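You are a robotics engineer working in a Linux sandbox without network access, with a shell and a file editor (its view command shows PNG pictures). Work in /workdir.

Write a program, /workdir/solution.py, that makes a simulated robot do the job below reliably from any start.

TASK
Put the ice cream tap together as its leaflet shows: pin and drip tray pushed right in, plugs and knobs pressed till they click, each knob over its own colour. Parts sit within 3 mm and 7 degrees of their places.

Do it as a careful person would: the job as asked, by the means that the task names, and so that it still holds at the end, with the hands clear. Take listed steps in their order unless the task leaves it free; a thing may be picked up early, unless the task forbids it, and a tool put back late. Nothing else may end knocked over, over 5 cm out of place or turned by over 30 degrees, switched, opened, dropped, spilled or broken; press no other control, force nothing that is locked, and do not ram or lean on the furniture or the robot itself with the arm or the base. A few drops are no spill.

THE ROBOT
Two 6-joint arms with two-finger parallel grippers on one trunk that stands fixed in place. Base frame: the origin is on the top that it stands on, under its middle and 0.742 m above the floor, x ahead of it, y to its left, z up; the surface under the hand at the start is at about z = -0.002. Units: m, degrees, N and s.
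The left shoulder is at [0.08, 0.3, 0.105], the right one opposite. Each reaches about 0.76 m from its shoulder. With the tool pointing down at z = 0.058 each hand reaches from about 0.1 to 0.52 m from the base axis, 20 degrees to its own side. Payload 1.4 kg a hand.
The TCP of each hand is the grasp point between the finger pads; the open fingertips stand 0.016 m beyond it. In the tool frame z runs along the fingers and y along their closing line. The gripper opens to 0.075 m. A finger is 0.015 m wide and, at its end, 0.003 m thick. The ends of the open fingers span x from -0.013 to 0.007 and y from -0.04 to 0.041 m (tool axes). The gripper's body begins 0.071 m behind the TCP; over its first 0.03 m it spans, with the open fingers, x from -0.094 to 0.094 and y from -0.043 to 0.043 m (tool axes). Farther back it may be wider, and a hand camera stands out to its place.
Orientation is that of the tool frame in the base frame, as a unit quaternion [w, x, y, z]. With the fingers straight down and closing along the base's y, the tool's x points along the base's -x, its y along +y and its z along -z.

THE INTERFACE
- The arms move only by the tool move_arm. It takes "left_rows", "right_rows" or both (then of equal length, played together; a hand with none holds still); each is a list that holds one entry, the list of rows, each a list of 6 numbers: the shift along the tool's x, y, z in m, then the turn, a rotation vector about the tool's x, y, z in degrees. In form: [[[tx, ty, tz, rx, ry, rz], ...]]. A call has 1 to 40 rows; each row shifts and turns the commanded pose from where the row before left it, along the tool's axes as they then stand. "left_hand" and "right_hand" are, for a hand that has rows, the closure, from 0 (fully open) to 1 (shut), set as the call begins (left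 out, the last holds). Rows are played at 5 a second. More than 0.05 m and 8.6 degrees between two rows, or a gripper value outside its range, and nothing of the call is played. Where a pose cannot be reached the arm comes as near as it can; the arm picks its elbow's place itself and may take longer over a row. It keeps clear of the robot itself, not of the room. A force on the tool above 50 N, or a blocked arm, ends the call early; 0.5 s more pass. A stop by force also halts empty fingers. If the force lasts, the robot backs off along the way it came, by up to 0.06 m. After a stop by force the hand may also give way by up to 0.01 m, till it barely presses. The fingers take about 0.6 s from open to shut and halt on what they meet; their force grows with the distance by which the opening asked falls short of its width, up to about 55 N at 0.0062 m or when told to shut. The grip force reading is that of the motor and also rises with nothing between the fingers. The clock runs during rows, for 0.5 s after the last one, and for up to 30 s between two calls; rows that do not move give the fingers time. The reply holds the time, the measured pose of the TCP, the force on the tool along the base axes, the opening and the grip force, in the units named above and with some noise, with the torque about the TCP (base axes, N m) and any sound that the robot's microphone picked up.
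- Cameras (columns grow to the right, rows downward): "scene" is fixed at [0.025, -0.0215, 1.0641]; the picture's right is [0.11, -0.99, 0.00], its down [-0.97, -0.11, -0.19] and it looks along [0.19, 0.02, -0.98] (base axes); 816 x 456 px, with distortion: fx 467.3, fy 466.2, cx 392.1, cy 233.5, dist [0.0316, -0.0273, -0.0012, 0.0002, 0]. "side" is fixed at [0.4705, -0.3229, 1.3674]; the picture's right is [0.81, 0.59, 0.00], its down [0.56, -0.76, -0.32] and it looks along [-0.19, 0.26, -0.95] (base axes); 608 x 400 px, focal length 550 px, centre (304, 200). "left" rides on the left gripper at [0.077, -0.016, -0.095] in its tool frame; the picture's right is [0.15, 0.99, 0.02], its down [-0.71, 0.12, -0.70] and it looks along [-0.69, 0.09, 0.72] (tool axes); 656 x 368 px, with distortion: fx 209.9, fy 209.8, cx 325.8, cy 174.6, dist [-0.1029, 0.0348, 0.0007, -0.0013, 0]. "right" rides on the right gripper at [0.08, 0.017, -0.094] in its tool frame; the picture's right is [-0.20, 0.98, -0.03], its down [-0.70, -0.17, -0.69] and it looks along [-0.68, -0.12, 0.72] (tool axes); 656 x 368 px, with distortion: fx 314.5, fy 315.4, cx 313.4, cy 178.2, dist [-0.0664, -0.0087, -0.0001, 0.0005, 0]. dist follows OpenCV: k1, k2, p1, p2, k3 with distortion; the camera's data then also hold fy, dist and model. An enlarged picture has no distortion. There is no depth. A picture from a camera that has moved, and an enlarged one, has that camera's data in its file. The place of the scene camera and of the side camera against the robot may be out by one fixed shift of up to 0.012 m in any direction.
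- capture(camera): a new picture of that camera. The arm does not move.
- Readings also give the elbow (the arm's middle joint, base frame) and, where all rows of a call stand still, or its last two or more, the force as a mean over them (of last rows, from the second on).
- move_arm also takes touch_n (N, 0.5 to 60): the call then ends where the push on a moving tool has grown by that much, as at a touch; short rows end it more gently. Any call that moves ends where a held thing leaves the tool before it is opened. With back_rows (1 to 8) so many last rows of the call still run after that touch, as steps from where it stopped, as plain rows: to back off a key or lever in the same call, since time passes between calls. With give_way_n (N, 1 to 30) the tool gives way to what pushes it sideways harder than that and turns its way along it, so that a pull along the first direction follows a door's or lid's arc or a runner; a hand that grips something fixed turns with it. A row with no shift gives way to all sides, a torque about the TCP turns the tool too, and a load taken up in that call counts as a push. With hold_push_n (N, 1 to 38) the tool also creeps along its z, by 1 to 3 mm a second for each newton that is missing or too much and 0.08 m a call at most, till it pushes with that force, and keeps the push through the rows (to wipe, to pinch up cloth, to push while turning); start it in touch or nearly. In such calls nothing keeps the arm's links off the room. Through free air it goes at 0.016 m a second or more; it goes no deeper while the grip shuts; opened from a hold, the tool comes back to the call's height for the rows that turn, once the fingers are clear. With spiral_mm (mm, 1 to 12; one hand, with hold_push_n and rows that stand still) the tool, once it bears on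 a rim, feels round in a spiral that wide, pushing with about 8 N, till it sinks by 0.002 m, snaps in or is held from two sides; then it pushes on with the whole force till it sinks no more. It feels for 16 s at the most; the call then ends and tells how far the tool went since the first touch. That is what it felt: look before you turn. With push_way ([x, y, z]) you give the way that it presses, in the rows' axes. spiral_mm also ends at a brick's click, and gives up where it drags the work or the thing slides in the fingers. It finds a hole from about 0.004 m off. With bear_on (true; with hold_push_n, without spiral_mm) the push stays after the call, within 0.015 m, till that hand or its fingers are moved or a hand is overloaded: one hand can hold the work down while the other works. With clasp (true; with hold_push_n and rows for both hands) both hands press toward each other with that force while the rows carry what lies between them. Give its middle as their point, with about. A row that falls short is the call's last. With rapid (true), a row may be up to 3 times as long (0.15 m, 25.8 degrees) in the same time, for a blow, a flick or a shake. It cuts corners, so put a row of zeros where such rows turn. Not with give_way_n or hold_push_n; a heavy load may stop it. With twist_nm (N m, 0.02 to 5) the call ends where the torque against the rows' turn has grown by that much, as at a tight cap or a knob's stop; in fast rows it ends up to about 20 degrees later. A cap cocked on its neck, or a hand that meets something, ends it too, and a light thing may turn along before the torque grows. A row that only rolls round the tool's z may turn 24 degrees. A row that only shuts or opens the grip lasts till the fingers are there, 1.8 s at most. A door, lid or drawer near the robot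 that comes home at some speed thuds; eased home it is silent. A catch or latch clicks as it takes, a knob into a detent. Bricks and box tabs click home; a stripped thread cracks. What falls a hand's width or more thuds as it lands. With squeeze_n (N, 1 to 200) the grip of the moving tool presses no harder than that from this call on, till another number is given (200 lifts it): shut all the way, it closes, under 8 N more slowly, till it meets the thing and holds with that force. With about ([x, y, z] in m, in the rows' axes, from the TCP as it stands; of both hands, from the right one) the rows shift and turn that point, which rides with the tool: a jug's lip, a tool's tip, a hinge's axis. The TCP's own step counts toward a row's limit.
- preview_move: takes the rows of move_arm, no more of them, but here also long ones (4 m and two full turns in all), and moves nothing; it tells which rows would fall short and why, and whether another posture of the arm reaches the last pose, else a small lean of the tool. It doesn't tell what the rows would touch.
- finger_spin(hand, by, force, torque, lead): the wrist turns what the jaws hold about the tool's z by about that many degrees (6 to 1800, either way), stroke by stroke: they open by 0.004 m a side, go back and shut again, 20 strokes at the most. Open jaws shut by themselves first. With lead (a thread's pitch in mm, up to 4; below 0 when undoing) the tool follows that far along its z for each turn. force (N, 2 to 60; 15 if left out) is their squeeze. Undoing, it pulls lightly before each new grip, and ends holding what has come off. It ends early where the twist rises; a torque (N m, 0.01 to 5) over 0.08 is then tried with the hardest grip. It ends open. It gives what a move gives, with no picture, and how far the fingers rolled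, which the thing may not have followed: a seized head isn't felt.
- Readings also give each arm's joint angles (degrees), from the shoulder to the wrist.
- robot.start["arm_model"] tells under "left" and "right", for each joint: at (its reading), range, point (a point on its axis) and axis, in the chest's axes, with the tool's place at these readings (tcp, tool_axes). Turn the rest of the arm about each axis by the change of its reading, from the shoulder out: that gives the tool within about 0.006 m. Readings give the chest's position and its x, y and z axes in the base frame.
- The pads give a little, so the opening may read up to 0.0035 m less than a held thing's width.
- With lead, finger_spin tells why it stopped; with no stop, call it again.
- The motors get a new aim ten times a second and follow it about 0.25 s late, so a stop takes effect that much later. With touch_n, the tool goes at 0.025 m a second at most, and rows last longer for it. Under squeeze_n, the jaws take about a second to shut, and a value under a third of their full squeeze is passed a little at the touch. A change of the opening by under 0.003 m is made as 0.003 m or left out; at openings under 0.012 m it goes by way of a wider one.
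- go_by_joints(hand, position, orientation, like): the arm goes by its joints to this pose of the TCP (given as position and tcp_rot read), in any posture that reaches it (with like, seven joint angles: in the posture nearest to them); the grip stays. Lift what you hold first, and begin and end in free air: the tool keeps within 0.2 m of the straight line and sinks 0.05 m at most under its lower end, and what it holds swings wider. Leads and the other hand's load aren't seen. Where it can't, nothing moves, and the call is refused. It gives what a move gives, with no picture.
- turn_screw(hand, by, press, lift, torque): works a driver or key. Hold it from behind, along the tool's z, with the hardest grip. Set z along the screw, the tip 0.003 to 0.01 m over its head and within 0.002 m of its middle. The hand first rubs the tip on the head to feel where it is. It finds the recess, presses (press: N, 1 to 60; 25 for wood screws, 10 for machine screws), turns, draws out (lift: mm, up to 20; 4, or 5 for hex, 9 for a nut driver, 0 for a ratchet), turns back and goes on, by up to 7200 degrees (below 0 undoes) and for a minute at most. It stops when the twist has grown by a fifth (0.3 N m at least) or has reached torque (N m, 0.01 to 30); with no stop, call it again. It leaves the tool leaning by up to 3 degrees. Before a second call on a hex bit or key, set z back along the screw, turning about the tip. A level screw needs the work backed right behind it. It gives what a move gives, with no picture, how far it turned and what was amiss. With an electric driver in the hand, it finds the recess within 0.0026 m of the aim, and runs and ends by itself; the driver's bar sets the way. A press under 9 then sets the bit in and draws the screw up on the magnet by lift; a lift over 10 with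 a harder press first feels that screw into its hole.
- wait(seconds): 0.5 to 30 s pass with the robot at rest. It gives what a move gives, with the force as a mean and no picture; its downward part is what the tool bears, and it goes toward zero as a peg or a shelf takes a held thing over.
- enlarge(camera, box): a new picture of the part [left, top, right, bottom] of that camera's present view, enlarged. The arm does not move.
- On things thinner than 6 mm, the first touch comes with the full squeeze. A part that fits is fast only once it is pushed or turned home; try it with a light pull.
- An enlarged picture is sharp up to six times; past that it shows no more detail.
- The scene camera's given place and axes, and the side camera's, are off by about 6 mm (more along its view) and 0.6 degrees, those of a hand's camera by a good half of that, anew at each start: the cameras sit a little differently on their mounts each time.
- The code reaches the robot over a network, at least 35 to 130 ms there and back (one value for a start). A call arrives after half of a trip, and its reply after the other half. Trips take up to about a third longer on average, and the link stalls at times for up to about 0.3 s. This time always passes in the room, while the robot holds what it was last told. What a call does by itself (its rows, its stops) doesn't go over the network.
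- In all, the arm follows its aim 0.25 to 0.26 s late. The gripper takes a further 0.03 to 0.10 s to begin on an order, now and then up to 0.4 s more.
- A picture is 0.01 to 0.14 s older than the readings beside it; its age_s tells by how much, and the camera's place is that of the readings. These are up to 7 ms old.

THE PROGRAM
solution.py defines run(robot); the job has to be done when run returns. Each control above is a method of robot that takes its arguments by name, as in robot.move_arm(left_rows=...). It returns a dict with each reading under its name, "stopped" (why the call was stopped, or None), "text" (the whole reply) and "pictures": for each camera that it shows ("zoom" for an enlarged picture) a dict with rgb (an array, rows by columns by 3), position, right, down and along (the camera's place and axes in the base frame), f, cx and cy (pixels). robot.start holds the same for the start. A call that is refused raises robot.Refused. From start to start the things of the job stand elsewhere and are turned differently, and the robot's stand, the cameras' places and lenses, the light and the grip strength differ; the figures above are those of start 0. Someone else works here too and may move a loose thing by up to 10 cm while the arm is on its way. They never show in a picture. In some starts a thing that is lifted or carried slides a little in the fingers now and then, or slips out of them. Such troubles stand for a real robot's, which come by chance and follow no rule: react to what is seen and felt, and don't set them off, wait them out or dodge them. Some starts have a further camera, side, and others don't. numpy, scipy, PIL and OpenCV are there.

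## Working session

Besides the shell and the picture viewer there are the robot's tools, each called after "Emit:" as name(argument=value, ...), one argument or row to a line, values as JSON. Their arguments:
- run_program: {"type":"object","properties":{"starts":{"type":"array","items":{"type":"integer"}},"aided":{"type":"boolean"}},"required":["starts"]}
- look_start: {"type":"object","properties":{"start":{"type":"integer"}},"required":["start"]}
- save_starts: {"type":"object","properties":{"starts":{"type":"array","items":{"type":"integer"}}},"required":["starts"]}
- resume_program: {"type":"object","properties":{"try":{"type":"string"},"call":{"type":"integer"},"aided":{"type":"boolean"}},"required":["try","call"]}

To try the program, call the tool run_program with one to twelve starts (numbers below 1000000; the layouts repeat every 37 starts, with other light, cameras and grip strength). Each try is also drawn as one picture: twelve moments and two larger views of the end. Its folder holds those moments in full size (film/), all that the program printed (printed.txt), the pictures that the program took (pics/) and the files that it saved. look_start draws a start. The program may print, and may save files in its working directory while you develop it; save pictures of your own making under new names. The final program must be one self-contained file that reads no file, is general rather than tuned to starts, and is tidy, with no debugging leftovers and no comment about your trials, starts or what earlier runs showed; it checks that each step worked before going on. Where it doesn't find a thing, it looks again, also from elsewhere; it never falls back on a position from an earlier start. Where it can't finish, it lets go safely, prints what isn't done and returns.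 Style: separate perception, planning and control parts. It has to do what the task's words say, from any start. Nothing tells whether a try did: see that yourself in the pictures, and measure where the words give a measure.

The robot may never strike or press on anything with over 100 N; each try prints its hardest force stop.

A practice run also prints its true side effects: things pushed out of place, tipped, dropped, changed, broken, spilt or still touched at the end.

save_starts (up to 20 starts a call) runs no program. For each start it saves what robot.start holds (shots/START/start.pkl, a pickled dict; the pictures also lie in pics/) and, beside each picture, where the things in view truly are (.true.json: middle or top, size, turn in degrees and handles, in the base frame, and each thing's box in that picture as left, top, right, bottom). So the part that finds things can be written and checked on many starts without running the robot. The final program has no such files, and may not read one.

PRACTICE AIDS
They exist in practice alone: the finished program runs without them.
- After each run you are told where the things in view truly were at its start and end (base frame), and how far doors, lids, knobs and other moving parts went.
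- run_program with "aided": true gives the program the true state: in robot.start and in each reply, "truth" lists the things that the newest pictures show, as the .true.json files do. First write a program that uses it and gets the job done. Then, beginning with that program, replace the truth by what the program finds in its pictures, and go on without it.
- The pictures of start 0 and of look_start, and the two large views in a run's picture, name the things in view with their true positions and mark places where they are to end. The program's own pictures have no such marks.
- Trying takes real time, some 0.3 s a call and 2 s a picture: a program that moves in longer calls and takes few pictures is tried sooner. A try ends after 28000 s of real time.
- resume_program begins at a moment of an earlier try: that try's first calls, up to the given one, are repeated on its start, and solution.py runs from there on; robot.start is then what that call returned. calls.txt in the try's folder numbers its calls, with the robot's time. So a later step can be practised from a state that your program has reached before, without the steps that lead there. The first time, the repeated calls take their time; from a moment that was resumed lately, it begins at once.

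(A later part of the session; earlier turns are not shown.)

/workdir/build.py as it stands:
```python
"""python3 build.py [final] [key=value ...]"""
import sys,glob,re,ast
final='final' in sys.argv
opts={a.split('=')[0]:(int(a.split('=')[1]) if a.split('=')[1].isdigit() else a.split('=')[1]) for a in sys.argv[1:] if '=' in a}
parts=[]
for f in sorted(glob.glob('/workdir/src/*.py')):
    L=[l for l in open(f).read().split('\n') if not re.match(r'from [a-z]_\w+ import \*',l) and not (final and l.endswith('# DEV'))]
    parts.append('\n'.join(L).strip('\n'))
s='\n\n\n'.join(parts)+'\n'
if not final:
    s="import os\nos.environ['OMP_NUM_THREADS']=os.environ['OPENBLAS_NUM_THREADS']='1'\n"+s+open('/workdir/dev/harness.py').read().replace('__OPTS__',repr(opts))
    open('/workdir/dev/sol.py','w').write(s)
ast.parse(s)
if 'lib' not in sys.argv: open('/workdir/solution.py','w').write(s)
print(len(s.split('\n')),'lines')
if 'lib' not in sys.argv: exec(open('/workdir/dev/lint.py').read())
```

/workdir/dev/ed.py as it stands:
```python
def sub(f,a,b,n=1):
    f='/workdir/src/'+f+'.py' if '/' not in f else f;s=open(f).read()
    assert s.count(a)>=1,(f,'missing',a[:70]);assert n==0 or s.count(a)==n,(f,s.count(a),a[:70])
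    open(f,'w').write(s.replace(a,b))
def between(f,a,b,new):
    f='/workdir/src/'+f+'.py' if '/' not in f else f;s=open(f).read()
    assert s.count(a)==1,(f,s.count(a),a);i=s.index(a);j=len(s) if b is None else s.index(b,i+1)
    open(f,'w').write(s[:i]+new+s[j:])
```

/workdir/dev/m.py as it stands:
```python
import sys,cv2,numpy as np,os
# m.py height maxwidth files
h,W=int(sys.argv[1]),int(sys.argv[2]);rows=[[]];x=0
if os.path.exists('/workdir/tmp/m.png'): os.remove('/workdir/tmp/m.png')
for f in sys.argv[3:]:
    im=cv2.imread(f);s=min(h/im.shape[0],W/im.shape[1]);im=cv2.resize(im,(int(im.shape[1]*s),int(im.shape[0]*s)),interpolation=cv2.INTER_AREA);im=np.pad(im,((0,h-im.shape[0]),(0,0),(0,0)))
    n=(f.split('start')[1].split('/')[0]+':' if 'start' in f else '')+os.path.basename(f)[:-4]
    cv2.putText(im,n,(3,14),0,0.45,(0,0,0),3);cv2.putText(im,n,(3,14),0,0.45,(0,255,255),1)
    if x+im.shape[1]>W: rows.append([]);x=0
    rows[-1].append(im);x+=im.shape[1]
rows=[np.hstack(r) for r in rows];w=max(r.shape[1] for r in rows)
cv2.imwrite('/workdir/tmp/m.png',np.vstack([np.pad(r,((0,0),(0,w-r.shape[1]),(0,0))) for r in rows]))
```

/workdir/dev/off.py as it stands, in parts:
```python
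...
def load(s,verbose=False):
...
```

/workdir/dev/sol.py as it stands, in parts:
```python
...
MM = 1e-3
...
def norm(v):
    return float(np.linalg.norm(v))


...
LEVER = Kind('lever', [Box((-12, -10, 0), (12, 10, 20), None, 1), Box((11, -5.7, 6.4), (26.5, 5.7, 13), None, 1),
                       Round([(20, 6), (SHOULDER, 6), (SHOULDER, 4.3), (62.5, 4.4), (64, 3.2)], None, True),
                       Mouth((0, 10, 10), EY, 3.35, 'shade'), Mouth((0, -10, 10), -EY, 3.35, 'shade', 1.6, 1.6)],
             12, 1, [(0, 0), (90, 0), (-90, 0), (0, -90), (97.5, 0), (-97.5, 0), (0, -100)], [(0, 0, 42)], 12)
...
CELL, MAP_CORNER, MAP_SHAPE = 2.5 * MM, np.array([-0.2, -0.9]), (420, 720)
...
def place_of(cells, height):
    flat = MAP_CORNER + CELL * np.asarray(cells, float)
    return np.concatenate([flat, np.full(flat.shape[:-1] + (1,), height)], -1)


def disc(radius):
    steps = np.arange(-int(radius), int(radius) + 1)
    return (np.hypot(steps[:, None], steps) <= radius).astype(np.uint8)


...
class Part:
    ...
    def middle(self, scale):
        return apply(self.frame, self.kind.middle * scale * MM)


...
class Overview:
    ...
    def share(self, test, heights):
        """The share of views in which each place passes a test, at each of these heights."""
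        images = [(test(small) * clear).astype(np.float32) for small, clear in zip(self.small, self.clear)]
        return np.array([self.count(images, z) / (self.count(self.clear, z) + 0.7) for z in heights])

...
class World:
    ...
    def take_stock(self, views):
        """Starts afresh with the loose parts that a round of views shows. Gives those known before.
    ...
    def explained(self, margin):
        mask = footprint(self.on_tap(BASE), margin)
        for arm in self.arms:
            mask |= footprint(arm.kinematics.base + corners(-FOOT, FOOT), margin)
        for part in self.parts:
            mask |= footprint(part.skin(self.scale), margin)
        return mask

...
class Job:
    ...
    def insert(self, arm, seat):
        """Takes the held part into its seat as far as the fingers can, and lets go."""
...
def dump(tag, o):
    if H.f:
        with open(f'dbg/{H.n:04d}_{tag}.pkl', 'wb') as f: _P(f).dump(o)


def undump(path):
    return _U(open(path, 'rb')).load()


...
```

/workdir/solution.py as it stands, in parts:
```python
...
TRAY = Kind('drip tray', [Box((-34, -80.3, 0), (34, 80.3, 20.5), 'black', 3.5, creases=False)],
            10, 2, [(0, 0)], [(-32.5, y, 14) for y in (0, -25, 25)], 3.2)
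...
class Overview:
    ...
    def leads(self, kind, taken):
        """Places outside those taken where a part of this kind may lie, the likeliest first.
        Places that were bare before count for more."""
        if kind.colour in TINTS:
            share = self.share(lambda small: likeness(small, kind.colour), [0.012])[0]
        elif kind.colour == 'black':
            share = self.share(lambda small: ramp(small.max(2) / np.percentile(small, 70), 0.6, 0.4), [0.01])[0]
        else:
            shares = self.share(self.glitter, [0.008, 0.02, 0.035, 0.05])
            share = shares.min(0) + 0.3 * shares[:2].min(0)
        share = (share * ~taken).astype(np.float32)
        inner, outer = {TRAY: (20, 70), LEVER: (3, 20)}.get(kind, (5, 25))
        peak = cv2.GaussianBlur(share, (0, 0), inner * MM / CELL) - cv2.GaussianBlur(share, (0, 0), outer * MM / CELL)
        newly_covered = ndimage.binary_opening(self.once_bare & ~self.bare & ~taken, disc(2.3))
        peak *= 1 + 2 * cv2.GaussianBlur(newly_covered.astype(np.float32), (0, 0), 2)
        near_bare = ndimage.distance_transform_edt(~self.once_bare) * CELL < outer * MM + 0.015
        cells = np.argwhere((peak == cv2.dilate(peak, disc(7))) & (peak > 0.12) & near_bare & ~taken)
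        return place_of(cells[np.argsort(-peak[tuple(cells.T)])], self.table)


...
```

View /workdir/tmp/m.png

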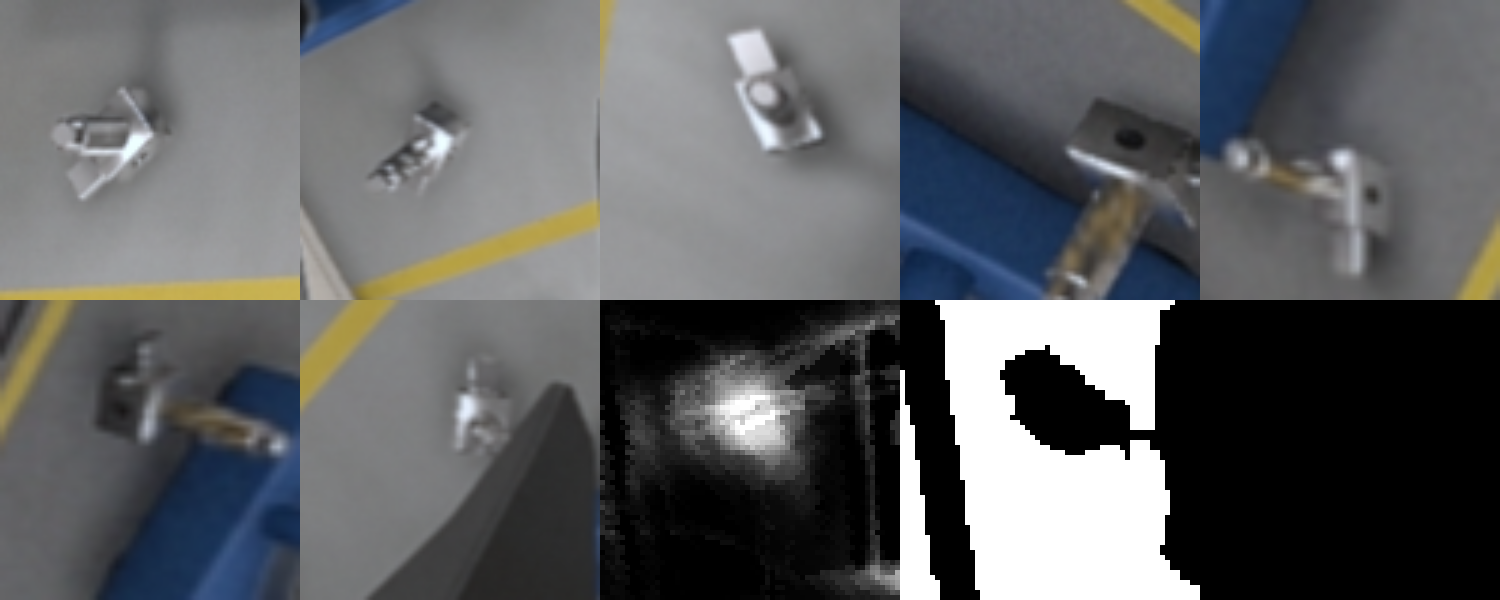

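```bash
cd /workdir && ls runs/*/dbg/*_survey.pkl | wc -l; df -h /workdir | tail -1; cat > dev/t_lead2.py <<'E'
import sys,glob,os,re; sys.path.insert(0,'/workdir/dev')
from sol import *
os.makedirs('/workdir/tmp/leads',exist_ok=True)
for f in sorted(glob.glob('/workdir/runs/*/dbg/*_survey.pkl'))[int(sys.argv[1])::2]:
    name='_'.join(re.findall(r'\d+',f)); out=f'/workdir/tmp/leads/{name}.pkl'
    if os.path.exists(out): continue
    w,views=undump(f); w.take_stock(views); o=w.overview
    parts=list(w.parts); D=dict(bare=o.bare,once=o.once_bare,shares=o.share(o.glitter,[0.008,0.02,0.035,0.05]).astype(np.float16))
    D['levers']=[p.middle(w.scale) for p in parts if p.kind is LEVER and p.support>0.4 and not p.seat]
    w.parts=[p for p in parts if p.kind is not LEVER or p.seat]; D['taken']=w.explained(3*MM)
    pickle.dump(D,open(out,'wb'))
E
(python3 dev/t_lead2.py 0 & python3 dev/t_lead2.py 1; wait); ls tmp/leads
```

```text
12
/dev/vda        252G  9.6G   72G  12% /
032_123_0056.pkl
032_150_0056.pkl
032_151_0056.pkl
032_152_0056.pkl
032_153_0057.pkl
032_154_0056.pkl
032_155_0056.pkl
032_156_0056.pkl
032_157_0056.pkl
032_158_0056.pkl
032_159_0056.pkl
032_29_0056.pkl
```

```bash
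cd /workdir && cat > dev/t_lead3.py <<'E'
import sys,glob,os,re; sys.path.insert(0,'/workdir/dev')
from sol import *
G=lambda a,mm: cv2.GaussianBlur(a,(0,0),mm*MM/CELL)
Ds=[]
for f in sorted(glob.glob('/workdir/tmp/leads/*.pkl')):
    D=pickle.load(open(f,'rb'))
    if '032_123' in f: D['levers'].append(np.array([0.382,-0.396,0]))
    Ds.append(D)
def variants(D):
    sh=D['shares'].astype(np.float32); raw=sh.min(0)+0.3*sh[:2].min(0); s=raw*~D['taken']
    yield 'now',G(s,3)-G(s,20)
    yield '5/20',G(s,5)-G(s,20)
    yield '5/25',G(s,5)-G(s,25)
    yield '7/25',G(s,7)-G(s,25)
    yield '9/25',G(s,9)-G(s,25)
    yield '3/20raw',G(s,3)-G(raw,20)
    yield '5/25raw',G(s,5)-G(raw,25)
    yield '7/25raw',G(s,7)-G(raw,25)
    b=s*~D['bare']
    yield '5/25bare',G(b,5)-G(s,25)
    yield '7/25bare',G(b,7)-G(s,25)
    o=cv2.morphologyEx(s,cv2.MORPH_OPEN,disc(2.3))
    yield 'open',G(o,3)-G(s,20)
R={}
for D in Ds:
    near=ndimage.distance_transform_edt(~D['once'])*CELL<0.04
    for n,peak in variants(D):
        cells=np.argwhere((peak==cv2.dilate(peak,disc(7)))&(peak>0.12)&near&~D['taken'])
        cells=cells[np.argsort(-peak[tuple(cells.T)])]; P=place_of(cells,0)
        for l in D['levers']:
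            d=np.linalg.norm((P-l)[:,:2],axis=1); k=np.flatnonzero(d<0.018)
            R.setdefault(n,[]).append((k[0],peak[tuple(cells[k[0]])],d[k[0]]) if len(k) else (99,0,0))
for n,r in R.items():
    r=np.array(r); print(n.ljust(10),'mean rank %.1f'%r[:,0].mean(),'worst',np.sort(r[:,0])[-8:].astype(int),'min peak %.2f'%r[:,1].min(),'max d %.3f'%r[:,2].max())
E
python3 dev/t_lead3.py
```

```text
now        mean rank 4.6 worst [ 7  9  9 11 11 13 14 26] min peak 0.53 max d 0.012
5/20       mean rank 2.2 worst [4 4 4 4 5 6 7 9] min peak 0.48 max d 0.010
5/25       mean rank 1.8 worst [3 3 4 4 4 5 5 6] min peak 0.58 max d 0.007
7/25       mean rank 1.6 worst [3 3 3 3 4 4 4 5] min peak 0.53 max d 0.006
9/25       mean rank 1.6 worst [3 3 3 3 3 3 3 5] min peak 0.46 max d 0.009
3/20raw    mean rank 2.9 worst [ 5  6  7  7  8  8  8 12] min peak 0.53 max d 0.012
5/25raw    mean rank 1.8 worst [3 4 4 4 4 5 5 6] min peak 0.58 max d 0.007
7/25raw    mean rank 1.8 worst [3 3 3 4 4 4 4 5] min peak 0.53 max d 0.006
5/25bare   mean rank 1.8 worst [3 3 4 4 4 5 5 6] min peak 0.58 max d 0.006
7/25bare   mean rank 1.6 worst [3 3 3 3 4 4 4 5] min peak 0.52 max d 0.006
open       mean rank 2.4 worst [ 3  4  4  5  5  5 12 16] min peak 0.40 max d 0.010
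```

```bash
cd /workdir && python3 - <<'E'
import sys; sys.path.insert(0,'dev')
from ed import *
sub('f_table','inner, outer = {TRAY: (20, 70), LEVER: (3, 20)}.get(kind, (5, 25))','inner, outer = (20, 70) if kind is TRAY else (5, 25)')
E
python3 build.py final && cp solution.py tmp/final_033.py && rm -rf /tmp/src_033 && cp -r src /tmp/src_033 && python3 build.py tmax=4000
```

```text
2919 lines
unused ['_']
long []
3085 lines
```

Emit:
run_program(
  starts=[57,58,59,60,61,62,63,64,65,66,67,68],
)

```text
start 57: the program ran to its end; ended at 1555 s after 1060 calls; force stops 0; side effects: none; picture: runs/033_start57/film.png
truly, at the start (base frame, m): draw valve middle [0.246, 0.161, 0.039], turned 101.0 degrees; draw lever middle [0.316, 0.114, 0.028], turned 69.0 degrees; draw valve middle [0.319, -0.173, 0.039], turned -166.0 degrees; draw lever middle [0.15, -0.122, 0.028], turned 124.0 degrees; draw valve middle [0.192, 0.135, 0.039], turned 1.0 degrees; draw lever middle [0.489, 0.005, 0.028], turned 39.0 degrees; pivot pin middle [0.425, -0.223, 0.002], turned -151.0 degrees; drip tray middle [0.174, 0.028, 0.006], turned 118.0 degrees; lever knob middle [0.389, 0.115, 0.013], turned 69.0 degrees; lever knob middle [0.397, 0.222, 0.008], turned 6.0 degrees; lever knob middle [0.365, 0.275, 0.008], turned 34.0 degrees; bleed plug middle [0.271, -0.178, 0.015], turned 133.0 degrees; bleed plug middle [0.266, 0.239, 0.006], turned 5.0 degrees; sump filter middle [0.364, 0.345, 0.023], turned 86.0 degrees; pump roller middle [0.372, -0.357, 0.007], turned 59.0 degrees; thumb nut middle [0.316, -0.433, 0.095], turned -73.0 degrees
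truly, at the end (base frame, m): draw valve middle [0.383, 0.028, 0.101], turned 113.0 degrees; draw lever middle [0.357, 0.027, 0.142], turned -85.0 degrees; draw valve middle [0.392, -0.081, 0.101], turned 140.0 degrees; draw lever middle [0.362, -0.029, 0.142], turned -85.0 degrees; draw valve middle [0.388, -0.026, 0.101], turned -36.0 degrees; draw lever middle [0.367, -0.082, 0.142], turned -85.0 degrees; pivot pin middle [0.356, -0.043, 0.119], turned -85.0 degrees; drip tray middle [0.346, -0.031, 0.014], turned 95.0 degrees; lever knob middle [0.35, 0.026, 0.183], turned -37.0 degrees; lever knob middle [0.355, -0.029, 0.183], turned 154.0 degrees; lever knob middle [0.36, -0.083, 0.183], turned -166.0 degrees; bleed plug middle [0.432, -0.077, 0.107], turned -171.0 degrees; bleed plug middle [0.423, 0.032, 0.107], turned 78.0 degrees; thumb nut middle [0.316, -0.433, 0.095], turned -73.0 degrees; pump cover middle [0.333, -0.487, 0.069], turned -73.0 degrees; roller retainer middle [0.338, -0.486, 0.07], turned -73.0 degrees
Setback: the vanilla knob is not seen in its seat
The tap is put together.

start 58: the program ran to its end; ended at 1414 s after 1001 calls; force stops 0; side effects: none; picture: runs/033_start58/film.png
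truly, at the start (base frame, m): draw valve middle [0.438, -0.096, 0.035], turned -55.0 degrees; draw lever middle [0.356, -0.106, 0.025], turned 98.0 degrees; draw valve middle [0.136, 0.202, 0.035], turned 155.0 degrees; draw lever middle [0.159, -0.182, 0.025], turned -166.0 degrees; draw valve middle [0.38, 0.401, 0.035], turned -47.0 degrees; draw lever middle [0.274, 0.352, 0.025], turned -17.0 degrees; pivot pin middle [0.394, -0.134, 0.001], turned -171.0 degrees; drip tray middle [0.218, 0.14, 0.005], turned -89.0 degrees; lever knob middle [0.378, 0.246, 0.011], turned 48.0 degrees; lever knob middle [0.447, 0.226, 0.007], turned -111.0 degrees; lever knob middle [0.483, 0.261, 0.007], turned 142.0 degrees; bleed plug middle [0.285, 0.286, 0.005], turned 155.0 degrees; bleed plug middle [0.542, 0.395, 0.005], turned -129.0 degrees; leaflet middle [0.486, -0.381, 0.128], turned -93.0 degrees; sump filter middle [0.455, 0.393, 0.025], turned 45.0 degrees; thumb nut middle [0.23, -0.289, 0.101], turned -106.0 degrees
truly, at the end (base frame, m): draw valve middle [0.416, 0.015, 0.093], turned -24.0 degrees; draw lever middle [0.385, 0.116, 0.131], turned -86.0 degrees; draw valve middle [0.408, 0.117, 0.093], turned -166.0 degrees; draw lever middle [0.392, 0.013, 0.131], turned -86.0 degrees; draw valve middle [0.412, 0.066, 0.093], turned 4.0 degrees; draw lever middle [0.389, 0.065, 0.131], turned -86.0 degrees; pivot pin middle [0.383, 0.05, 0.11], turned -86.0 degrees; drip tray middle [0.374, 0.061, 0.012], turned -86.0 degrees; lever knob middle [0.378, 0.115, 0.169], turned 45.0 degrees; lever knob middle [0.382, 0.064, 0.169], turned -173.0 degrees; lever knob middle [0.386, 0.013, 0.169], turned -157.0 degrees; bleed plug middle [0.446, 0.12, 0.099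], turned 95.0 degrees; bleed plug middle [0.453, 0.018, 0.099], turned 114.0 degrees; thumb nut middle [0.196, -0.407, 0.101], turned -106.0 degrees; thumb nut middle [0.23, -0.289, 0.101], turned -106.0 degrees; pump cover middle [0.213, -0.348, 0.074], turned -106.0 degrees
The tap is put together.

start 59: the program ran to its end; ended at 1525 s after 993 calls; force stops 0; side effects: none; picture: runs/033_start59/film.png
truly, at the start (base frame, m): draw valve middle [0.177, 0.061, 0.039], turned -91.0 degrees; draw lever middle [0.436, 0.235, 0.028], turned -157.0 degrees; draw valve middle [0.252, -0.059, 0.039], turned 154.0 degrees; draw lever middle [0.266, 0.08, 0.028], turned 5.0 degrees; draw valve middle [0.495, -0.118, 0.039], turned -69.0 degrees; draw lever middle [0.323, -0.164, 0.028], turned -6.0 degrees; pivot pin middle [0.351, -0.228, 0.004], turned 178.0 degrees; drip tray middle [0.15, -0.14, 0.007], turned -13.0 degrees; lever knob middle [0.254, 0.227, 0.01], turned 163.0 degrees; lever knob middle [0.435, 0.126, 0.01], turned -156.0 degrees; lever knob middle [0.373, 0.217, 0.01], turned 110.0 degrees; bleed plug middle [0.188, -0.032, 0.016], turned 82.0 degrees; bleed plug middle [0.328, 0.134, 0.007], turned -27.0 degrees; spindle nut middle [0.365, 0.334, 0.007], turned 69.0 degrees; sump filter middle [0.469, 0.324, 0.024], turned 101.0 degrees; rinse jet middle [0.339, 0.395, 0.007], turned 112.0 degrees
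truly, at the end (base frame, m): draw valve middle [0.384, 0.037, 0.098], turned -46.0 degrees; draw lever middle [0.359, 0.037, 0.137], turned -91.0 degrees; draw valve middle [0.382, -0.069, 0.098], turned 123.0 degrees; draw lever middle [0.357, -0.069, 0.137], turned -91.0 degrees; draw valve middle [0.383, -0.016, 0.098], turned -130.0 degrees; draw lever middle [0.358, -0.015, 0.137], turned -91.0 degrees; pivot pin middle [0.351, -0.029, 0.116], turned -91.0 degrees; drip tray middle [0.343, -0.017, 0.015], turned 89.0 degrees; lever knob middle [0.352, 0.037, 0.177], turned 164.0 degrees; lever knob middle [0.351, -0.015, 0.177], turned -178.0 degrees; lever knob middle [0.35, -0.069, 0.177], turned 163.0 degrees; bleed plug middle [0.42, -0.069, 0.104], turned 7.0 degrees; bleed plug middle [0.422, 0.036, 0.104], turned 72.0 degrees; thumb nut middle [0.258, -0.399, 0.1], turned -76.0 degrees; pump cover middle [0.272, -0.456, 0.073], turned -76.0 degrees; thumb nut middle [0.286, -0.514, 0.1], turned -76.0 degrees
Setback: the drip tray does not go home
The tap is put together.

start 60: the program ran to its end; ended at 1372 s after 963 calls; force stops 0; side effects: none; picture: runs/033_start60/film.png
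truly, at the start (base frame, m): draw valve middle [0.156, 0.132, 0.032], turned -151.0 degrees; draw lever middle [0.426, 0.321, 0.021], turned -114.0 degrees; draw valve middle [0.24, 0.209, 0.032], turned 150.0 degrees; draw lever middle [0.235, -0.191, 0.021], turned -46.0 degrees; draw valve middle [0.52, -0.144, 0.032], turned -75.0 degrees; draw lever middle [0.487, 0.115, 0.021], turned -115.0 degrees; pivot pin middle [0.42, -0.177, -0.003], turned -172.0 degrees; drip tray middle [0.172, -0.054, 0.0], turned -87.0 degrees; lever knob middle [0.3, 0.153, 0.003], turned 107.0 degrees; lever knob middle [0.342, 0.219, 0.003], turned -11.0 degrees; lever knob middle [0.348, 0.14, 0.003], turned 106.0 degrees; bleed plug middle [0.253, 0.274, 0.0], turned 104.0 degrees; bleed plug middle [0.372, 0.312, 0.0], turned 144.0 degrees; thumb nut middle [0.306, -0.384, 0.096], turned -61.0 degrees; pump roller middle [0.311, -0.296, 0.003], turned 94.0 degrees; pump roller middle [0.357, -0.426, 0.05], turned 119.0 degrees
truly, at the end (base frame, m): draw valve middle [0.414, -0.044, 0.09], turned 105.0 degrees; draw lever middle [0.374, 0.056, 0.129], turned -81.0 degrees; draw valve middle [0.398, 0.06, 0.09], turned 152.0 degrees; draw lever middle [0.39, -0.047, 0.129], turned -81.0 degrees; draw valve middle [0.406, 0.008, 0.09], turned -68.0 degrees; draw lever middle [0.382, 0.004, 0.129], turned -81.0 degrees; pivot pin middle [0.377, -0.01, 0.108], turned -81.0 degrees; drip tray middle [0.367, 0.0, 0.008], turned -81.0 degrees; lever knob middle [0.367, 0.054, 0.168], turned -156.0 degrees; lever knob middle [0.375, 0.003, 0.168], turned 158.0 degrees; lever knob middle [0.383, -0.048, 0.168], turned -173.0 degrees; bleed plug middle [0.435, 0.066, 0.097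], turned 84.0 degrees; bleed plug middle [0.452, -0.038, 0.097], turned -63.0 degrees; thumb nut middle [0.306, -0.384, 0.096], turned -61.0 degrees; pump cover middle [0.336, -0.437, 0.069], turned -61.0 degrees; thumb nut middle [0.366, -0.491, 0.096], turned -61.0 degrees
The tap is put together.

start 61: the program ran to its end; ended at 1318 s after 914 calls; force stops 0; side effects: none; picture: runs/033_start61/film.png
truly, at the start (base frame, m): draw valve middle [0.367, 0.172, 0.033], turned 55.0 degrees; draw lever middle [0.31, -0.24, 0.022], turned -137.0 degrees; draw valve middle [0.437, 0.159, 0.033], turned -163.0 degrees; draw lever middle [0.206, -0.155, 0.022], turned 45.0 degrees; draw valve middle [0.429, -0.107, 0.033], turned -98.0 degrees; draw lever middle [0.475, 0.355, 0.022], turned -164.0 degrees; pivot pin middle [0.366, -0.186, -0.003], turned -173.0 degrees; drip tray middle [0.144, 0.042, 0.0], turned -67.0 degrees; lever knob middle [0.365, 0.257, 0.003], turned -47.0 degrees; lever knob middle [0.47, 0.282, 0.003], turned 50.0 degrees; lever knob middle [0.166, 0.207, 0.003], turned 52.0 degrees; bleed plug middle [0.244, 0.293, 0.001], turned -93.0 degrees; bleed plug middle [0.249, 0.219, 0.001], turned 59.0 degrees; thumb nut middle [0.268, -0.387, 0.094], turned -91.0 degrees; sump filter middle [0.397, 0.437, 0.017], turned 97.0 degrees; leaflet middle [0.538, -0.414, 0.123], turned -84.0 degrees
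truly, at the end (base frame, m): draw valve middle [0.392, 0.023, 0.095], turned 128.0 degrees; draw lever middle [0.367, 0.021, 0.136], turned -84.0 degrees; draw valve middle [0.387, 0.078, 0.095], turned -64.0 degrees; draw lever middle [0.372, -0.034, 0.136], turned -84.0 degrees; draw valve middle [0.398, -0.031, 0.095], turned 180.0 degrees; draw lever middle [0.361, 0.075, 0.136], turned -84.0 degrees; pivot pin middle [0.361, 0.006, 0.113], turned -84.0 degrees; drip tray middle [0.351, 0.018, 0.008], turned -84.0 degrees; lever knob middle [0.354, 0.074, 0.176], turned 171.0 degrees; lever knob middle [0.36, 0.02, 0.176], turned 156.0 degrees; lever knob middle [0.365, -0.035, 0.176], turned 126.0 degrees; bleed plug middle [0.437, -0.027, 0.101], turned -91.0 degrees; bleed plug middle [0.426, 0.082, 0.101], turned 93.0 degrees; thumb nut middle [0.268, -0.387, 0.094], turned -91.0 degrees; pump cover middle [0.268, -0.447, 0.067], turned -91.0 degrees; thumb nut middle [0.267, -0.507, 0.094], turned -91.0 degrees
The tap is put together.

start 62: the program ran to its end; ended at 2065 s after 1037 calls; force stops 0; side effects: none; picture: runs/033_start62/film.png
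truly, at the start (base frame, m): draw valve middle [0.087, -0.013, 0.039], turned 39.0 degrees; draw lever middle [0.139, 0.233, 0.027], turned 177.0 degrees; draw valve middle [0.219, -0.174, 0.039], turned -75.0 degrees; draw lever middle [0.231, -0.221, 0.027], turned 94.0 degrees; draw valve middle [0.436, -0.05, 0.039], turned 121.0 degrees; draw lever middle [0.336, 0.135, 0.027], turned 77.0 degrees; pivot pin middle [0.329, -0.271, 0.0], turned -173.0 degrees; drip tray middle [0.174, -0.043, 0.004], turned -80.0 degrees; lever knob middle [0.171, 0.105, 0.011], turned 90.0 degrees; lever knob middle [0.241, 0.087, 0.007], turned 15.0 degrees; lever knob middle [0.278, 0.192, 0.007], turned -79.0 degrees; bleed plug middle [0.133, 0.157, 0.004], turned 117.0 degrees; bleed plug middle [0.381, 0.247, 0.004], turned -80.0 degrees; sump filter middle [0.353, 0.321, 0.024], turned 86.0 degrees; rinse jet middle [0.301, 0.387, 0.003], turned 53.0 degrees; thumb nut middle [0.218, -0.456, 0.093], turned -63.0 degrees
truly, at the end (base frame, m): draw valve middle [0.341, -0.109, 0.104], turned -106.0 degrees; draw lever middle [0.298, 0.001, 0.147], turned -82.0 degrees; draw valve middle [0.324, 0.006, 0.104], turned -151.0 degrees; draw lever middle [0.313, -0.113, 0.147], turned -82.0 degrees; draw valve middle [0.332, -0.052, 0.104], turned -152.0 degrees; draw lever middle [0.305, -0.056, 0.147], turned -81.0 degrees; pivot pin middle [0.361, -0.234, 0.004], turned -84.0 degrees; drip tray middle [0.174, -0.043, 0.004], turned -80.0 degrees; lever knob middle [0.171, 0.105, 0.011], turned 90.0 degrees; lever knob middle [0.241, 0.087, 0.007], turned 15.0 degrees; lever knob middle [0.278, 0.192, 0.007], turned -79.0 degrees; bleed plug middle [0.383, -0.103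, 0.111], turned -97.0 degrees; bleed plug middle [0.366, 0.011, 0.111], turned 83.0 degrees; rinse jet middle [0.301, 0.387, 0.003], turned 53.0 degrees; rinse arm middle [0.238, 0.431, 0.005], turned -172.0 degrees; rinse jet middle [0.223, 0.356, 0.003], turned 94.0 degrees
Setback: the right arm was stopped: stopped in row 4 (right hand): the held thing left the tool; the commanded pose is now the measured one
Setback: the left arm did not get where it was sent
Setback: a part is not in sight
Setback: the fingers missed the pin
Setback: a part is not in sight
Setback: a part is not in sight
Not done: pin, vanilla knob, berry knob, cocoa knob, drip tray

start 63: the program ran to its end; ended at 1504 s after 1049 calls; force stops 0; side effects: none; picture: runs/033_start63/film.png
truly, at the start (base frame, m): draw valve middle [0.114, 0.113, 0.033], turned -117.0 degrees; draw lever middle [0.31, -0.091, 0.023], turned -5.0 degrees; draw valve middle [0.269, 0.37, 0.033], turned -105.0 degrees; draw lever middle [0.207, -0.203, 0.023], turned -134.0 degrees; draw valve middle [0.478, 0.127, 0.033], turned -119.0 degrees; draw lever middle [0.419, -0.082, 0.023], turned 42.0 degrees; pivot pin middle [0.346, -0.156, -0.001], turned -175.0 degrees; drip tray middle [0.176, -0.02, 0.002], turned 10.0 degrees; lever knob middle [0.488, 0.301, 0.004], turned 141.0 degrees; lever knob middle [0.429, 0.231, 0.004], turned 25.0 degrees; lever knob middle [0.113, 0.212, 0.004], turned 90.0 degrees; bleed plug middle [0.3, 0.271, 0.002], turned -177.0 degrees; bleed plug middle [0.532, 0.347, 0.002], turned 45.0 degrees; thumb nut middle [0.241, -0.34, 0.092], turned -66.0 degrees; pump cover middle [0.264, -0.393, 0.066], turned -66.0 degrees; pump roller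 middle [0.285, -0.384, 0.048], turned 114.0 degrees
truly, at the end (base frame, m): draw valve middle [0.38, 0.05, 0.092], turned -76.0 degrees; draw lever middle [0.356, 0.102, 0.131], turned -92.0 degrees; draw valve middle [0.378, -0.002, 0.092], turned -148.0 degrees; draw lever middle [0.354, -0.002, 0.131], turned -92.0 degrees; draw valve middle [0.381, 0.102, 0.092], turned -99.0 degrees; draw lever middle [0.355, 0.05, 0.131], turned -91.0 degrees; pivot pin middle [0.348, 0.037, 0.11], turned -91.0 degrees; drip tray middle [0.34, 0.049, 0.01], turned -92.0 degrees; lever knob middle [0.349, 0.102, 0.17], turned 89.0 degrees; lever knob middle [0.348, 0.051, 0.17], turned 158.0 degrees; lever knob middle [0.347, -0.001, 0.17], turned -138.0 degrees; bleed plug middle [0.416, -0.003, 0.098], turned -74.0 degrees; bleed plug middle [0.419, 0.101, 0.098], turned 63.0 degrees; thumb nut middle [0.287, -0.445, 0.092], turned -66.0 degrees; thumb nut middle [0.241, -0.34, 0.092], turned -66.0 degrees; pump cover middle [0.264, -0.393, 0.066], turned -66.0 degrees
Setback: the drip tray does not go home
The tap is put together.

start 64: the program ran to its end; ended at 1558 s after 1009 calls; force stops 0; side effects: none; picture: runs/033_start64/film.png
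truly, at the start (base frame, m): draw valve middle [0.262, -0.062, 0.038], turned 175.0 degrees; draw lever middle [0.151, -0.071, 0.027], turned -161.0 degrees; draw valve middle [0.455, 0.159, 0.038], turned 21.0 degrees; draw lever middle [0.385, 0.282, 0.027], turned -172.0 degrees; draw valve middle [0.227, -0.026, 0.038], turned 138.0 degrees; draw lever middle [0.443, 0.112, 0.027], turned 18.0 degrees; pivot pin middle [0.382, -0.138, 0.003], turned 178.0 degrees; drip tray middle [0.119, 0.043, 0.006], turned 110.0 degrees; lever knob middle [0.354, 0.201, 0.013], turned 89.0 degrees; lever knob middle [0.298, 0.295, 0.009], turned -94.0 degrees; lever knob middle [0.229, 0.113, 0.009], turned -155.0 degrees; bleed plug middle [0.143, 0.3, 0.007], turned 92.0 degrees; bleed plug middle [0.321, 0.23, 0.007], turned 42.0 degrees; pump roller middle [0.334, -0.293, 0.008], turned 134.0 degrees; sump filter middle [0.385, 0.388, 0.024], turned 93.0 degrees; thumb nut middle [0.275, -0.371, 0.099], turned -64.0 degrees
truly, at the end (base frame, m): draw valve middle [0.375, -0.002, 0.097], turned 178.0 degrees; draw lever middle [0.341, 0.045, 0.136], turned -79.0 degrees; draw valve middle [0.366, 0.049, 0.097], turned 113.0 degrees; draw lever middle [0.333, 0.096, 0.136], turned -80.0 degrees; draw valve middle [0.357, 0.1, 0.097], turned -157.0 degrees; draw lever middle [0.352, -0.007, 0.136], turned -79.0 degrees; pivot pin middle [0.338, 0.03, 0.114], turned -79.0 degrees; drip tray middle [0.327, 0.042, 0.014], turned 101.0 degrees; lever knob middle [0.326, 0.095, 0.175], turned 140.0 degrees; lever knob middle [0.335, 0.044, 0.175], turned 160.0 degrees; lever knob middle [0.345, -0.008, 0.175], turned 81.0 degrees; bleed plug middle [0.394, 0.107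, 0.103], turned 96.0 degrees; bleed plug middle [0.413, 0.005, 0.103], turned 72.0 degrees; thumb nut middle [0.275, -0.371, 0.099], turned -64.0 degrees; thumb nut middle [0.326, -0.477, 0.099], turned -64.0 degrees; pump cover middle [0.3, -0.424, 0.072], turned -64.0 degrees
Setback: the cocoa knob is not where it was
The tap is put together.

start 65: the program ran to its end; ended at 1416 s after 975 calls; force stops 0; side effects: none; picture: runs/033_start65/film.png
truly, at the start (base frame, m): draw valve middle [0.221, 0.171, 0.04], turned 172.0 degrees; draw lever middle [0.196, 0.12, 0.029], turned 5.0 degrees; draw valve middle [0.497, -0.008, 0.04], turned -5.0 degrees; draw lever middle [0.244, -0.215, 0.029], turned 75.0 degrees; draw valve middle [0.375, 0.176, 0.04], turned 41.0 degrees; draw lever middle [0.449, 0.364, 0.029], turned 177.0 degrees; pivot pin middle [0.424, -0.168, 0.004], turned -154.0 degrees; drip tray middle [0.177, -0.015, 0.007], turned -74.0 degrees; lever knob middle [0.275, 0.173, 0.01], turned -63.0 degrees; lever knob middle [0.331, 0.219, 0.01], turned 172.0 degrees; lever knob middle [0.349, 0.269, 0.01], turned -104.0 degrees; bleed plug middle [0.253, 0.281, 0.008], turned 18.0 degrees; bleed plug middle [0.312, 0.328, 0.008], turned 53.0 degrees; thumb nut middle [0.322, -0.369, 0.104], turned -52.0 degrees; sump filter middle [0.376, 0.362, 0.024], turned 122.0 degrees; pump roller middle [0.379, -0.402, 0.058], turned 128.0 degrees
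truly, at the end (base frame, m): draw valve middle [0.404, -0.019, 0.102], turned 107.0 degrees; draw lever middle [0.379, -0.026, 0.143], turned -76.0 degrees; draw valve middle [0.39, 0.034, 0.102], turned -67.0 degrees; draw lever middle [0.366, 0.027, 0.143], turned -76.0 degrees; draw valve middle [0.377, 0.086, 0.102], turned 131.0 degrees; draw lever middle [0.352, 0.08, 0.143], turned -76.0 degrees; pivot pin middle [0.362, 0.011, 0.12], turned -76.0 degrees; drip tray middle [0.35, 0.025, 0.015], turned -76.0 degrees; lever knob middle [0.345, 0.078, 0.184], turned 168.0 degrees; lever knob middle [0.359, 0.025, 0.184], turned -165.0 degrees; lever knob middle [0.372, -0.028, 0.184], turned 179.0 degrees; bleed plug middle [0.416, 0.096, 0.109], turned 88.0 degrees; bleed plug middle [0.442, -0.01, 0.109], turned 75.0 degrees; thumb nut middle [0.322, -0.369, 0.104], turned -52.0 degrees; pump cover middle [0.36, -0.417, 0.077], turned -52.0 degrees; roller retainer middle [0.365, -0.413, 0.078], turned -52.0 degrees
The tap is put together.

start 66: the program ran to its end; ended at 1788 s after 1137 calls; force stops 0; side effects: none; picture: runs/033_start66/film.png
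truly, at the start (base frame, m): draw valve middle [0.091, -0.08, 0.042], turned 48.0 degrees; draw lever middle [0.138, 0.049, 0.031], turned -1.0 degrees; draw valve middle [0.154, -0.242, 0.042], turned -70.0 degrees; draw lever middle [0.402, 0.125, 0.031], turned 180.0 degrees; draw valve middle [0.447, -0.069, 0.042], turned -134.0 degrees; draw lever middle [0.253, 0.213, 0.031], turned 71.0 degrees; pivot pin middle [0.291, -0.264, 0.004], turned 178.0 degrees; drip tray middle [0.202, -0.021, 0.007], turned -100.0 degrees; lever knob middle [0.305, 0.082, 0.01], turned 85.0 degrees; lever knob middle [0.225, 0.151, 0.01], turned -67.0 degrees; lever knob middle [0.513, 0.162, 0.01], turned 142.0 degrees; bleed plug middle [0.334, 0.217, 0.008], turned 37.0 degrees; bleed plug middle [0.425, 0.206, 0.008], turned 124.0 degrees; spindle nut middle [0.402, 0.303, 0.007], turned 113.0 degrees; rinse jet middle [0.439, 0.349, 0.006], turned 86.0 degrees; spacer sleeve middle [0.343, 0.357, 0.011], turned 71.0 degrees
truly, at the end (base frame, m): draw valve middle [0.336, -0.134, 0.108], turned -93.0 degrees; draw lever middle [0.309, -0.128, 0.151], turned -102.0 degrees; draw valve middle [0.348, -0.077, 0.108], turned 31.0 degrees; draw lever middle [0.321, -0.071, 0.151], turned -102.0 degrees; draw valve middle [0.361, -0.02, 0.108], turned 23.0 degrees; draw lever middle [0.334, -0.015, 0.151], turned -102.0 degrees; pivot pin middle [0.311, -0.085, 0.127], turned -102.0 degrees; drip tray middle [0.305, -0.066, 0.016], turned -102.0 degrees; lever knob middle [0.327, -0.013, 0.194], turned 122.0 degrees; lever knob middle [0.314, -0.069, 0.194], turned 152.0 degrees; lever knob middle [0.302, -0.126, 0.194], turned 111.0 degrees; bleed plug middle [0.402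, -0.029, 0.115], turned -162.0 degrees; bleed plug middle [0.377, -0.142, 0.115], turned -124.0 degrees; leaflet middle [0.349, -0.538, 0.13], turned -102.0 degrees; pump cover middle [0.111, -0.499, 0.074], turned -104.0 degrees; roller retainer middle [0.117, -0.501, 0.075], turned -104.0 degrees
Setback: the plug is not where it was
Setback: there is no room to push the drip tray
The tap is put together.

start 67: the program ran to its end; ended at 1946 s after 1199 calls; force stops 0; side effects: none; picture: runs/033_start67/film.png
truly, at the start (base frame, m): draw valve middle [0.207, 0.041, 0.038], turned -108.0 degrees; draw lever middle [0.103, -0.015, 0.027], turned -132.0 degrees; draw valve middle [0.233, -0.027, 0.038], turned -180.0 degrees; draw lever middle [0.385, -0.198, 0.027], turned 93.0 degrees; draw valve middle [0.13, 0.103, 0.038], turned 66.0 degrees; draw lever middle [0.441, -0.247, 0.027], turned -171.0 degrees; pivot pin middle [0.324, -0.271, 0.001], turned -176.0 degrees; drip tray middle [0.173, -0.113, 0.005], turned 177.0 degrees; lever knob middle [0.515, 0.191, 0.007], turned 98.0 degrees; lever knob middle [0.307, 0.201, 0.007], turned -114.0 degrees; lever knob middle [0.416, 0.079, 0.007], turned -83.0 degrees; bleed plug middle [0.344, 0.124, 0.005], turned -72.0 degrees; bleed plug middle [0.275, 0.145, 0.014], turned 55.0 degrees; sump filter middle [0.438, 0.333, 0.022], turned 73.0 degrees; spindle nut middle [0.329, 0.322, 0.004], turned 68.0 degrees; rinse jet middle [0.388, 0.371, 0.004], turned 118.0 degrees
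truly, at the end (base frame, m): draw valve middle [0.364, -0.115, 0.101], turned 159.0 degrees; draw lever middle [0.339, -0.113, 0.142], turned -94.0 degrees; draw valve middle [0.368, -0.059, 0.101], turned 109.0 degrees; draw lever middle [0.346, -0.002, 0.142], turned -94.0 degrees; draw valve middle [0.372, -0.004, 0.101], turned 109.0 degrees; draw lever middle [0.342, -0.058, 0.142], turned -94.0 degrees; pivot pin middle [0.334, -0.072, 0.119], turned -94.0 degrees; drip tray middle [0.326, -0.055, 0.013], turned -94.0 degrees; lever knob middle [0.339, -0.002, 0.184], turned 151.0 degrees; lever knob middle [0.335, -0.057, 0.184], turned 160.0 degrees; lever knob middle [0.331, -0.112, 0.184], turned 150.0 degrees; bleed plug middle [0.412, -0.007, 0.107], turned 64.0 degrees; bleed plug middle [0.405, -0.117, 0.107], turned 1.0 degrees; thumb nut middle [0.223, -0.445, 0.094], turned -142.0 degrees; pump cover middle [0.178, -0.481, 0.069], turned -142.0 degrees; roller retainer middle [0.181, -0.485, 0.069], turned -142.0 degrees
Setback: the drip tray does not go in
The tap is put together.

start 68: the program ran to its end; ended at 1494 s after 1036 calls; force stops 0; side effects: none; picture: runs/033_start68/film.png
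truly, at the start (base frame, m): draw valve middle [0.411, -0.148, 0.034], turned 91.0 degrees; draw valve middle [0.21, 0.112, 0.034], turned -114.0 degrees; draw lever middle [0.368, 0.212, 0.023], turned -84.0 degrees; draw valve middle [0.147, 0.171, 0.034], turned 15.0 degrees; draw lever middle [0.496, 0.287, 0.023], turned 170.0 degrees; pivot pin middle [0.299, -0.211, -0.001], turned 164.0 degrees; drip tray middle [0.167, -0.051, 0.003], turned 13.0 degrees; lever knob middle [0.313, 0.184, 0.009], turned 66.0 degrees; lever knob middle [0.382, 0.279, 0.005], turned -16.0 degrees; lever knob middle [0.577, 0.251, 0.005], turned -53.0 degrees; bleed plug middle [0.216, 0.27, 0.003], turned -127.0 degrees; bleed plug middle [0.433, 0.191, 0.003], turned 79.0 degrees; spindle nut middle [0.428, 0.333, 0.002], turned 87.0 degrees; thumb nut middle [0.211, -0.373, 0.096], turned -112.0 degrees; pump roller middle [0.196, -0.311, 0.005], turned 19.0 degrees; brass washer middle [0.338, 0.396, -0.003], turned 89.0 degrees
truly, at the end (base frame, m): draw valve middle [0.379, -0.06, 0.093], turned 21.0 degrees; draw lever middle [0.378, 0.047, 0.132], turned -102.0 degrees; draw valve middle [0.39, -0.01, 0.093], turned -107.0 degrees; draw lever middle [0.366, -0.004, 0.132], turned -103.0 degrees; draw valve middle [0.402, 0.041, 0.093], turned 22.0 degrees; draw lever middle [0.354, -0.055, 0.132], turned -103.0 degrees; pivot pin middle [0.357, -0.016, 0.11], turned -103.0 degrees; drip tray middle [0.352, 0.001, 0.01], turned 78.0 degrees; lever knob middle [0.371, 0.048, 0.17], turned 107.0 degrees; lever knob middle [0.359, -0.003, 0.17], turned 165.0 degrees; lever knob middle [0.348, -0.054, 0.17], turned -90.0 degrees; bleed plug middle [0.416, -0.069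, 0.099], turned 173.0 degrees; bleed plug middle [0.439, 0.033, 0.099], turned -96.0 degrees; thumb nut middle [0.211, -0.373, 0.096], turned -112.0 degrees; pump cover middle [0.189, -0.428, 0.069], turned -112.0 degrees; roller retainer middle [0.195, -0.43, 0.07], turned -112.0 degrees
The tap is put together.
```

```bash
cd /workdir && grep -n "SETBACK\|transfer pin\|stock" runs/033_start62/dbg/log.txt | cut -c1-200 | tail -22; ls runs/033_start62/dbg/*_map.png; python3 dev/m.py 330 1650 $(ls runs/033_start62/dbg/*_map.png | tail -6) runs/033_start62/film/0[789]* 
```

```text
58:[56 121s] stock [('drip ', 0.81), ('valve', 0.77), ('valve', 0.69), ('valve', 0.63), ('plug', 0.74), ('plug', 0.61), ('vanil', 0.77), ('berry', 0.6), ('cocoa', 0.67), ('pin', 0.51), ('lever', 0.51)
817:[616 948s] transfer pin [-33.   73.3 124.4] right 8.0 lean -80 None
835:[632 981s] SETBACK the right arm was stopped: stopped in row 4 (right hand): the held thing left the tool; the commanded pose is now the measured one 
888:[689 1092s] stock [('valve', 0.77), ('valve', 0.69), ('valve', 0.63), ('plug', 0.74), ('plug', 0.61), ('lever', 0.62), ('lever', 0.51), ('lever', 0.5), ('drip ', 0.84), ('vanil', 0.75), ('berry', 
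890:[689 1092s] transfer pin [-33.   73.3 124.4] left 1.8 lean 80 (13, array([ 0.095, -0.063, -0.006]), 0.019242960359169982, 0.012303834612632516)
892:[690 1115s] SETBACK the left arm did not get where it was sent 
948:[748 1232s] stock [('valve', 0.77), ('valve', 0.69), ('valve', 0.63), ('plug', 0.74), ('plug', 0.61), ('lever', 0.62), ('lever', 0.51), ('lever', 0.5), ('drip ', 0.84), ('vanil', 0.7), ('berry', 0
979:[781 1375s] SETBACK a part is not in sight 
1031:[837 1492s] stock [('valve', 0.77), ('valve', 0.69), ('valve', 0.63), ('plug', 0.74), ('plug', 0.61), ('lever', 0.62), ('lever', 0.51), ('lever', 0.5), ('drip ', 0.85), ('vanil', 0.73), ('berry',
1037:[842 1536s] transfer pin [-33.   73.3 124.4] left 6.3 lean 60 (11, array([ 0.102, -0.063, -0.005]), 0.01924187944566193, 0.005)
1041:[846 1555s] transfer pin [-33.   73.3 124.4] left 5.7 lean 60 (12, array([ 0.105, -0.068, -0.005]), 0.01924187944566193, 0.005)
1056:[859 1578s] SETBACK the fingers missed the pin 
1113:[917 1690s] stock [('valve', 0.77), ('valve', 0.69), ('valve', 0.63), ('plug', 0.74), ('plug', 0.61), ('lever', 0.62), ('lever', 0.51), ('lever', 0.5), ('drip ', 0.86), ('vanil', 0.74), ('berry',
1146:[952 1831s] SETBACK a part is not in sight 
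1198:[1009 1947s] stock [('valve', 0.77), ('valve', 0.69), ('valve', 0.63), ('plug', 0.74), ('plug', 0.61), ('lever', 0.62), ('lever', 0.51), ('lever', 0.5), ('drip ', 0.85), ('vanil', 0.77), ('berry'
1222:[1034 2054s] SETBACK a part is not in sight 
runs/033_start62/dbg/0060_map.png
runs/033_start62/dbg/0689_map.png
runs/033_start62/dbg/0781_map.png
runs/033_start62/dbg/0842_map.png
runs/033_start62/dbg/0952_map.png
runs/033_start62/dbg/1034_map.png
```

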